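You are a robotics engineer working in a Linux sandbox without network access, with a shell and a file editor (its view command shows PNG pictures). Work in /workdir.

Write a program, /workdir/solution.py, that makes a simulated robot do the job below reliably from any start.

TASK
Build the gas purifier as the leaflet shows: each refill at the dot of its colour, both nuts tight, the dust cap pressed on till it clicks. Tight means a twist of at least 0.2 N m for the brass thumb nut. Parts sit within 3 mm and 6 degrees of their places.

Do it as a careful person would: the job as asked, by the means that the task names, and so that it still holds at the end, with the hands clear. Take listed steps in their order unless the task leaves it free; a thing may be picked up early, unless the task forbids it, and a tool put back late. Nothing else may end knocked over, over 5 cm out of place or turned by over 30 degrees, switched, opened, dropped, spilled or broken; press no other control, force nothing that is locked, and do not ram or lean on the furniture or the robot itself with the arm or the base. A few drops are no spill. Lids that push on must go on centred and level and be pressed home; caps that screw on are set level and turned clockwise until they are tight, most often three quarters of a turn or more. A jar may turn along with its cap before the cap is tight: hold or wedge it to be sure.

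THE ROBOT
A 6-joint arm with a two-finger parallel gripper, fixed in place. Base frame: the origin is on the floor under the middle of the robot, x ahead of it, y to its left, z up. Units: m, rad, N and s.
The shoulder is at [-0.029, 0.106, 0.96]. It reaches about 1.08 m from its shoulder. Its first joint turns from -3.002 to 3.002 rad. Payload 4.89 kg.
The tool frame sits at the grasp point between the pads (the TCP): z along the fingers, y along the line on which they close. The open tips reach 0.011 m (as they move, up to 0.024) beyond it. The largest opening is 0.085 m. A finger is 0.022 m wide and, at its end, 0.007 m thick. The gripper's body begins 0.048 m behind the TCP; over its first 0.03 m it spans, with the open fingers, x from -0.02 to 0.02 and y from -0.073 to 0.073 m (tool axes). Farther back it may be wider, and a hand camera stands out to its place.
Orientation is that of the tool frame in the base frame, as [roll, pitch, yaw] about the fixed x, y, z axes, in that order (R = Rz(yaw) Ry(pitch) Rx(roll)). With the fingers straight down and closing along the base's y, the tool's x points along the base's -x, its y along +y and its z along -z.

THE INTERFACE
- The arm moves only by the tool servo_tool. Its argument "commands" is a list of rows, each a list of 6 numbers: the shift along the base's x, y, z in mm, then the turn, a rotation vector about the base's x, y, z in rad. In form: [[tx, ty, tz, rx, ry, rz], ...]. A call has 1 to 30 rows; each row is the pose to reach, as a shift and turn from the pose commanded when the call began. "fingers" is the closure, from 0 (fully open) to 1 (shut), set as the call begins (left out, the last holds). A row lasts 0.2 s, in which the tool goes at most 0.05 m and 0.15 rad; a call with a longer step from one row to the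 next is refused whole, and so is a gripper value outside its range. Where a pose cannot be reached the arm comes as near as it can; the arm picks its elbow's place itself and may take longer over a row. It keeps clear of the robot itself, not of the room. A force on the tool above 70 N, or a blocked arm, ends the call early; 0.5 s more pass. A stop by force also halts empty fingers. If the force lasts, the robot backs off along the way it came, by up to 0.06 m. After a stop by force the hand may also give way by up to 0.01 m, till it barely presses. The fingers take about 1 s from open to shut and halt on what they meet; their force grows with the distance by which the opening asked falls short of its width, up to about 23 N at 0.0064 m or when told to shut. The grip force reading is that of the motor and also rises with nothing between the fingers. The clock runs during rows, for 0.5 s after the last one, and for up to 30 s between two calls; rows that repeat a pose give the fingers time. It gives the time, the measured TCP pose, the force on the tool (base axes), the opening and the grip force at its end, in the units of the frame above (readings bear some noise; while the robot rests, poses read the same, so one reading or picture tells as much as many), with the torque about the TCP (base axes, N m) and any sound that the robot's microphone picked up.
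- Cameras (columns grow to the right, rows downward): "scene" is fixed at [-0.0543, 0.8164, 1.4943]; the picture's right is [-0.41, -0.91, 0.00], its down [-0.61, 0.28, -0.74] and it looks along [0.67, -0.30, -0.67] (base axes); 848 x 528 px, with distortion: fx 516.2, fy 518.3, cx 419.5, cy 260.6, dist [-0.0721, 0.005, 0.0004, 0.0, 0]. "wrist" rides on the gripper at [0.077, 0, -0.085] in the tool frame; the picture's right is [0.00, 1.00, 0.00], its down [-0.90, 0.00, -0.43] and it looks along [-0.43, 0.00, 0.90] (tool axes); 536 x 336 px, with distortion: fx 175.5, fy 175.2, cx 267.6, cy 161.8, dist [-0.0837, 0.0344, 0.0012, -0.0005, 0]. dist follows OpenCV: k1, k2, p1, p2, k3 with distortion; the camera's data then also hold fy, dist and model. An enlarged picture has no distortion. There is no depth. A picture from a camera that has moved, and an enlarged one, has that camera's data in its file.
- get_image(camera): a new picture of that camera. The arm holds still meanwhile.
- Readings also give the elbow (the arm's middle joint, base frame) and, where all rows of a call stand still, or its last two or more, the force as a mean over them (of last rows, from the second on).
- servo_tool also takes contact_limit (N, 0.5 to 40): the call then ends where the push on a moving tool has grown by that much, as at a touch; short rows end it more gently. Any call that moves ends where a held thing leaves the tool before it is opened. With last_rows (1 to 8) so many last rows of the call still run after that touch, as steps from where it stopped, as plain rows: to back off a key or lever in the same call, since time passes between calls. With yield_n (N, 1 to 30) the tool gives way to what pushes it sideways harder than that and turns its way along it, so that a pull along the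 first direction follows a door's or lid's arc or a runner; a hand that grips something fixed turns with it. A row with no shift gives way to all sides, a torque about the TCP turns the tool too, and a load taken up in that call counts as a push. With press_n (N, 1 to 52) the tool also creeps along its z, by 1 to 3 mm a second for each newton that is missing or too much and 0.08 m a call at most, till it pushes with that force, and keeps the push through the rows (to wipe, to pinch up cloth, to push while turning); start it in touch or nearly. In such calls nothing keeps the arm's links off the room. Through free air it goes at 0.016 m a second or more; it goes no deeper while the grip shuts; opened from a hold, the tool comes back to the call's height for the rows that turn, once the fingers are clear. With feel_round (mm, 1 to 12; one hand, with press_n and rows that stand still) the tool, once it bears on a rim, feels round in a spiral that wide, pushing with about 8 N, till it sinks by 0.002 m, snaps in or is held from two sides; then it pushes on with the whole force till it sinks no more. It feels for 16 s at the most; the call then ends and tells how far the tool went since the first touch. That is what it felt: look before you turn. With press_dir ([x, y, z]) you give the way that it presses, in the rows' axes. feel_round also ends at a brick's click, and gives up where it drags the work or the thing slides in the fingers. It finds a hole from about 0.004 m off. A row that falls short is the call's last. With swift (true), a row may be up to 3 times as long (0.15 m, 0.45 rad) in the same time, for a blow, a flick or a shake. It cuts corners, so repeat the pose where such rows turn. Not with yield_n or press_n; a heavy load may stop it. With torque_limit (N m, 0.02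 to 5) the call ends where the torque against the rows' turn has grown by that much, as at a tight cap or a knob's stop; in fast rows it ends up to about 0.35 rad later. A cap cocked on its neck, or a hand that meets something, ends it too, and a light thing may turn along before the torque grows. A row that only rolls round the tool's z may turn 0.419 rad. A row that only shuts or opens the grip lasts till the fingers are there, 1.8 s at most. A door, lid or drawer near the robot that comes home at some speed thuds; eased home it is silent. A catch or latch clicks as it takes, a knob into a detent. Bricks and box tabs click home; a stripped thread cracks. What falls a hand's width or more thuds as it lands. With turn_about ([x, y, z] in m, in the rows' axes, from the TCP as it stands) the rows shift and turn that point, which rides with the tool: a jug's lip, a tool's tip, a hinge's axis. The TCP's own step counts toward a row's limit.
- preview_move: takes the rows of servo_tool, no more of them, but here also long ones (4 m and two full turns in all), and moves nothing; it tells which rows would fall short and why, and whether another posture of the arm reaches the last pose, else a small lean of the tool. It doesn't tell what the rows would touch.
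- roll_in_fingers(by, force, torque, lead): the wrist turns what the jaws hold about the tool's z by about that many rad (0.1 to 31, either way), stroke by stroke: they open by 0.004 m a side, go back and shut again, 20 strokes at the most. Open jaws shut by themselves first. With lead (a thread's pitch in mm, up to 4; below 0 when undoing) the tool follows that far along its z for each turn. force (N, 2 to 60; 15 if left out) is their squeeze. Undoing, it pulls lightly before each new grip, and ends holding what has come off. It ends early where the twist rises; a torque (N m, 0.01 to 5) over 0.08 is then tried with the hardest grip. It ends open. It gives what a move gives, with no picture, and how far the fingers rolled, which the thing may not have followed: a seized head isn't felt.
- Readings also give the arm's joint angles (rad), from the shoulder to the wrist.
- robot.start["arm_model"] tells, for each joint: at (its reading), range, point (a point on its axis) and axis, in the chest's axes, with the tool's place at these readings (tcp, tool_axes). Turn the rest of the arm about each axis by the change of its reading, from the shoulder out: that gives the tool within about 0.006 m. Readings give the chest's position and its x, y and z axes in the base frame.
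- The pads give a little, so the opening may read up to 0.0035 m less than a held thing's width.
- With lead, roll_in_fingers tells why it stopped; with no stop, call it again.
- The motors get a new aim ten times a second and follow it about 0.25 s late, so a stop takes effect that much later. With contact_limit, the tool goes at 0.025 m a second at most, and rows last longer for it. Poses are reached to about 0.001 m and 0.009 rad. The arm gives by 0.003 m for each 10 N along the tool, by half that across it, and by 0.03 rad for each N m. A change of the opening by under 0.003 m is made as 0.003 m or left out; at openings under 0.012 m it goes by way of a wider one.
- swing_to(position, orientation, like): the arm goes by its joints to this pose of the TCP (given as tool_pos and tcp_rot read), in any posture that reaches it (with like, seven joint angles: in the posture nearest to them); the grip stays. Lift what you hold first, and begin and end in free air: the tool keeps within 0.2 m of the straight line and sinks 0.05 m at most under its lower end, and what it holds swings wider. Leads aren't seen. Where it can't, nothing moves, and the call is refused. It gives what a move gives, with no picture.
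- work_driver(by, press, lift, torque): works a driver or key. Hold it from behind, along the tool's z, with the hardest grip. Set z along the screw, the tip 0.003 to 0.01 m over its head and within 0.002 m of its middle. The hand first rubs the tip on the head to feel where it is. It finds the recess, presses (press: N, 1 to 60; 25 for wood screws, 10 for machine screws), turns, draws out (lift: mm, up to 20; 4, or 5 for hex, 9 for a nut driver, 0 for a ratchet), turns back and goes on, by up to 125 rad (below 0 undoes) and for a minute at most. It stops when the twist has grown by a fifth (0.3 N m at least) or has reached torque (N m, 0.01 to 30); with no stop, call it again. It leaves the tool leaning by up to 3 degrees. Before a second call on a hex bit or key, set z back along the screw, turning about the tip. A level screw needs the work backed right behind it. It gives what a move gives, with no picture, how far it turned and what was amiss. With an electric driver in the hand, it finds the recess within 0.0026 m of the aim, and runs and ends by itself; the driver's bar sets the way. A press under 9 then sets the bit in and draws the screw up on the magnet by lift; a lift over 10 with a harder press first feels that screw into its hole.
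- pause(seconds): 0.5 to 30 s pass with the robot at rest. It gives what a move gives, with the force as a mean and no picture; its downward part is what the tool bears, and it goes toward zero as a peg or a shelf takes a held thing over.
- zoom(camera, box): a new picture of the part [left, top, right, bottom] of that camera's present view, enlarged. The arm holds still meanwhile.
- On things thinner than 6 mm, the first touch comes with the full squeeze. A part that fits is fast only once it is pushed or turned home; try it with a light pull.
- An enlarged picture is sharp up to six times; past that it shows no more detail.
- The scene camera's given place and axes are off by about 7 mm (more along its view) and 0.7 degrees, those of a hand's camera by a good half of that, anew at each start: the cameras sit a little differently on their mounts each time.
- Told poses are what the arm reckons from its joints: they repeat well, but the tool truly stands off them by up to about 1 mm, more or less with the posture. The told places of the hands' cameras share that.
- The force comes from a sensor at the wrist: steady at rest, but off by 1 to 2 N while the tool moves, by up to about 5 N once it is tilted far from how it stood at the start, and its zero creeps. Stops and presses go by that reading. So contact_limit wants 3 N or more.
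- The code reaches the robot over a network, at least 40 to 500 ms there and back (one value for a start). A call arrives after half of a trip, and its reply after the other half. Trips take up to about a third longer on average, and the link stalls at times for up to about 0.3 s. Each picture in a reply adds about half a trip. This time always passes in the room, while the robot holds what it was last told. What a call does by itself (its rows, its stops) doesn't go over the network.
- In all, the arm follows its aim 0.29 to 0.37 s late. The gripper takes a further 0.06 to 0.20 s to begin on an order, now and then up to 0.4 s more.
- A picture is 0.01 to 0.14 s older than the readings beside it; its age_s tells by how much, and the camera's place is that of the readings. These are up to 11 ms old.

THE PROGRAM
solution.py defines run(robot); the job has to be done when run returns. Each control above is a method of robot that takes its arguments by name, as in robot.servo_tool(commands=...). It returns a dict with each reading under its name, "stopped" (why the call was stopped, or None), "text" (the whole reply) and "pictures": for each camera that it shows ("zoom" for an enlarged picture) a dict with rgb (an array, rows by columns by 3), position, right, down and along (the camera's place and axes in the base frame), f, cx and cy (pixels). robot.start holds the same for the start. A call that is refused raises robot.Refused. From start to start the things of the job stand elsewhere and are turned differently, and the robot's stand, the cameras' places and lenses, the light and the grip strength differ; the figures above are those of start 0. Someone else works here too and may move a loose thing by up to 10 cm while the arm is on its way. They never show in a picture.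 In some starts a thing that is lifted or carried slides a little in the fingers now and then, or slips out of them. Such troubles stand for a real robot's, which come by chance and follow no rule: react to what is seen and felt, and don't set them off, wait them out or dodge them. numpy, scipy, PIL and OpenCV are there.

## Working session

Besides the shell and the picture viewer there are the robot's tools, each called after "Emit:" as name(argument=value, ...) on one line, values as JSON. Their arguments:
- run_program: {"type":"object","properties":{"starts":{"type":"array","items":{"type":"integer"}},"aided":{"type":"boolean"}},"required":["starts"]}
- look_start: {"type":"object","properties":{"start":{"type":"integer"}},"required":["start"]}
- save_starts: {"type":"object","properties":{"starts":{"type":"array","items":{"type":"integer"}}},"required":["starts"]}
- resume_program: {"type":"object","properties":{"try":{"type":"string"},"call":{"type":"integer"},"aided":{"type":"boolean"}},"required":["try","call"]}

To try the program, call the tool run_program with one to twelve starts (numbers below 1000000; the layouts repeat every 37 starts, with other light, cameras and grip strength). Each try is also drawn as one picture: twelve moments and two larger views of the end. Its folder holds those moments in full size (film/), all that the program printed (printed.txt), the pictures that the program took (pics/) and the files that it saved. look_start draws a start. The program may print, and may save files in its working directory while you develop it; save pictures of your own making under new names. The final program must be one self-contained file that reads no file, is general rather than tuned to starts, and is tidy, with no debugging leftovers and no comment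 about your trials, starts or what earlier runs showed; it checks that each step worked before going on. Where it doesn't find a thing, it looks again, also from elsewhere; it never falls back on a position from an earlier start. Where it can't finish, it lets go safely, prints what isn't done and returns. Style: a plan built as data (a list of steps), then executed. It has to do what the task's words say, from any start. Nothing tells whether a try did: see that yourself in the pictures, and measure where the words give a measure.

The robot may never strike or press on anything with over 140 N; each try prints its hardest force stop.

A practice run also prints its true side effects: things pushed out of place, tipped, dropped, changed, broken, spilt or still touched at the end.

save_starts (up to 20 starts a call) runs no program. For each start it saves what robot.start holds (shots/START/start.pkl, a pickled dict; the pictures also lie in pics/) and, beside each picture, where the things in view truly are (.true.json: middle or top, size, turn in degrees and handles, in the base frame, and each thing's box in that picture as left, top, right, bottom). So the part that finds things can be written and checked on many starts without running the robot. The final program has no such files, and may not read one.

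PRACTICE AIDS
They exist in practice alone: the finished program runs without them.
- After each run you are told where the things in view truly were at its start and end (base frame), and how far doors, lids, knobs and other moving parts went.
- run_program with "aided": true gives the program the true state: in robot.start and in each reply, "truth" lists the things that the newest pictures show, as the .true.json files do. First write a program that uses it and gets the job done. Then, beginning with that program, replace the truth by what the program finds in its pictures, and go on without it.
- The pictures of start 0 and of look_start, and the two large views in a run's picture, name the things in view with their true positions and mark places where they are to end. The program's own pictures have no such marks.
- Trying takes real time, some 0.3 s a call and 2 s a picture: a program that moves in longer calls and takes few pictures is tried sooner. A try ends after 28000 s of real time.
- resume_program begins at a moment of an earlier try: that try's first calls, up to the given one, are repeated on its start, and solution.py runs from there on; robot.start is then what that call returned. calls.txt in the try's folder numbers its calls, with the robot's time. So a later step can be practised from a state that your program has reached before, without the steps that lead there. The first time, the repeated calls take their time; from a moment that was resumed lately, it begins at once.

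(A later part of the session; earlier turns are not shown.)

```bash
cd /workdir; cmp solution.py runs/066_start148/solution.py && echo same && python3 -c "
import cv2,numpy as np
cv2.imwrite('v/ends_066.png',np.vstack([cv2.imread(f'runs/066_start{n}/film.png')[600:] for n in (122,148)]))"; grep -v "^Done" runs/06[456]_*/printed.txt
```

```text
same
runs/064_start114/printed.txt:sleeve head at the blue dot: stopped in row 5: the held thing left the tool; the commanded pose is now the measured one
runs/064_start116/printed.txt:seal ring at the green dot: the seal ring is hooked on something
runs/065_start119/printed.txt:seal ring at the green dot: the seal ring has slipped out
runs/065_start119/printed.txt:seal ring at the black dot: stopped in row 4: the held thing left the tool; the commanded pose is now the measured one
runs/065_start119/printed.txt:black refill at its dot: stopped in row 4: the held thing left the tool; the commanded pose is now the measured one
runs/066_start122/printed.txt:thumb nut at the black end: the thumb nut is not where it was seen
```

View /workdir/v/ends_066.png

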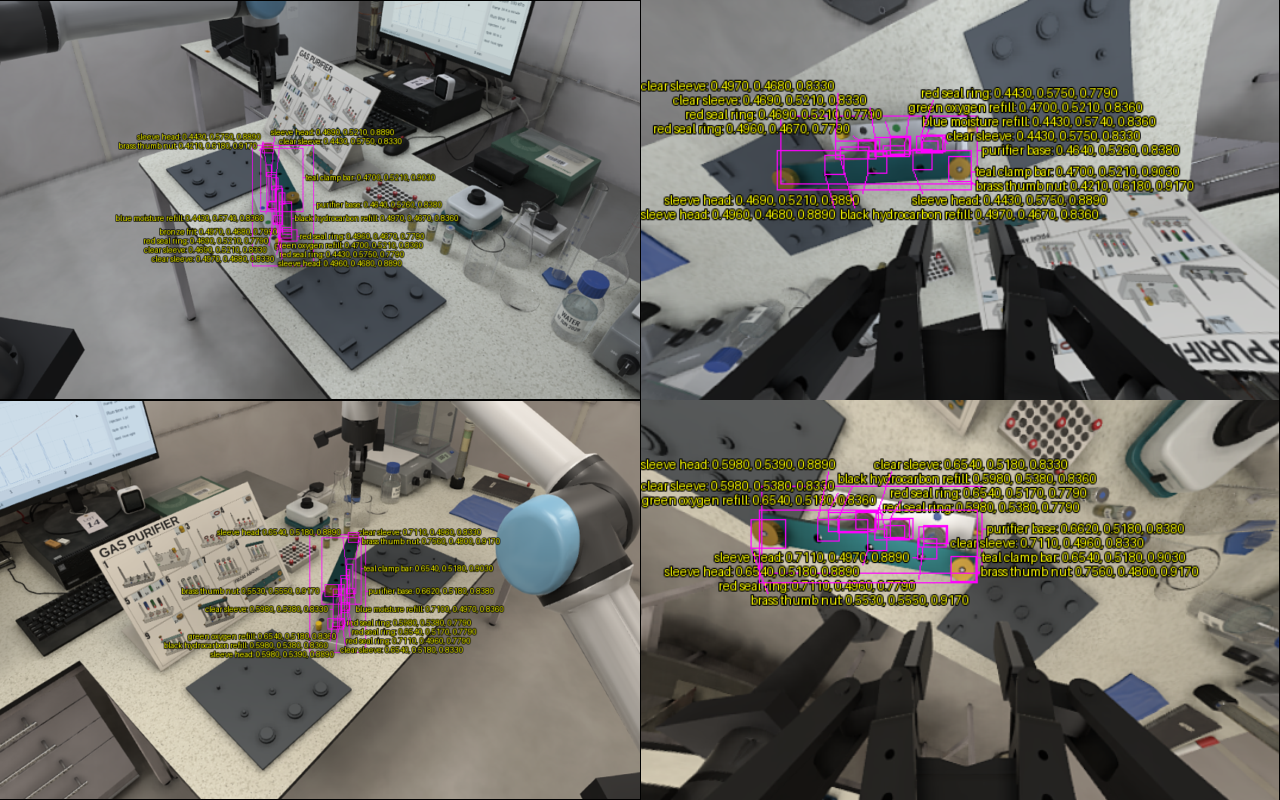

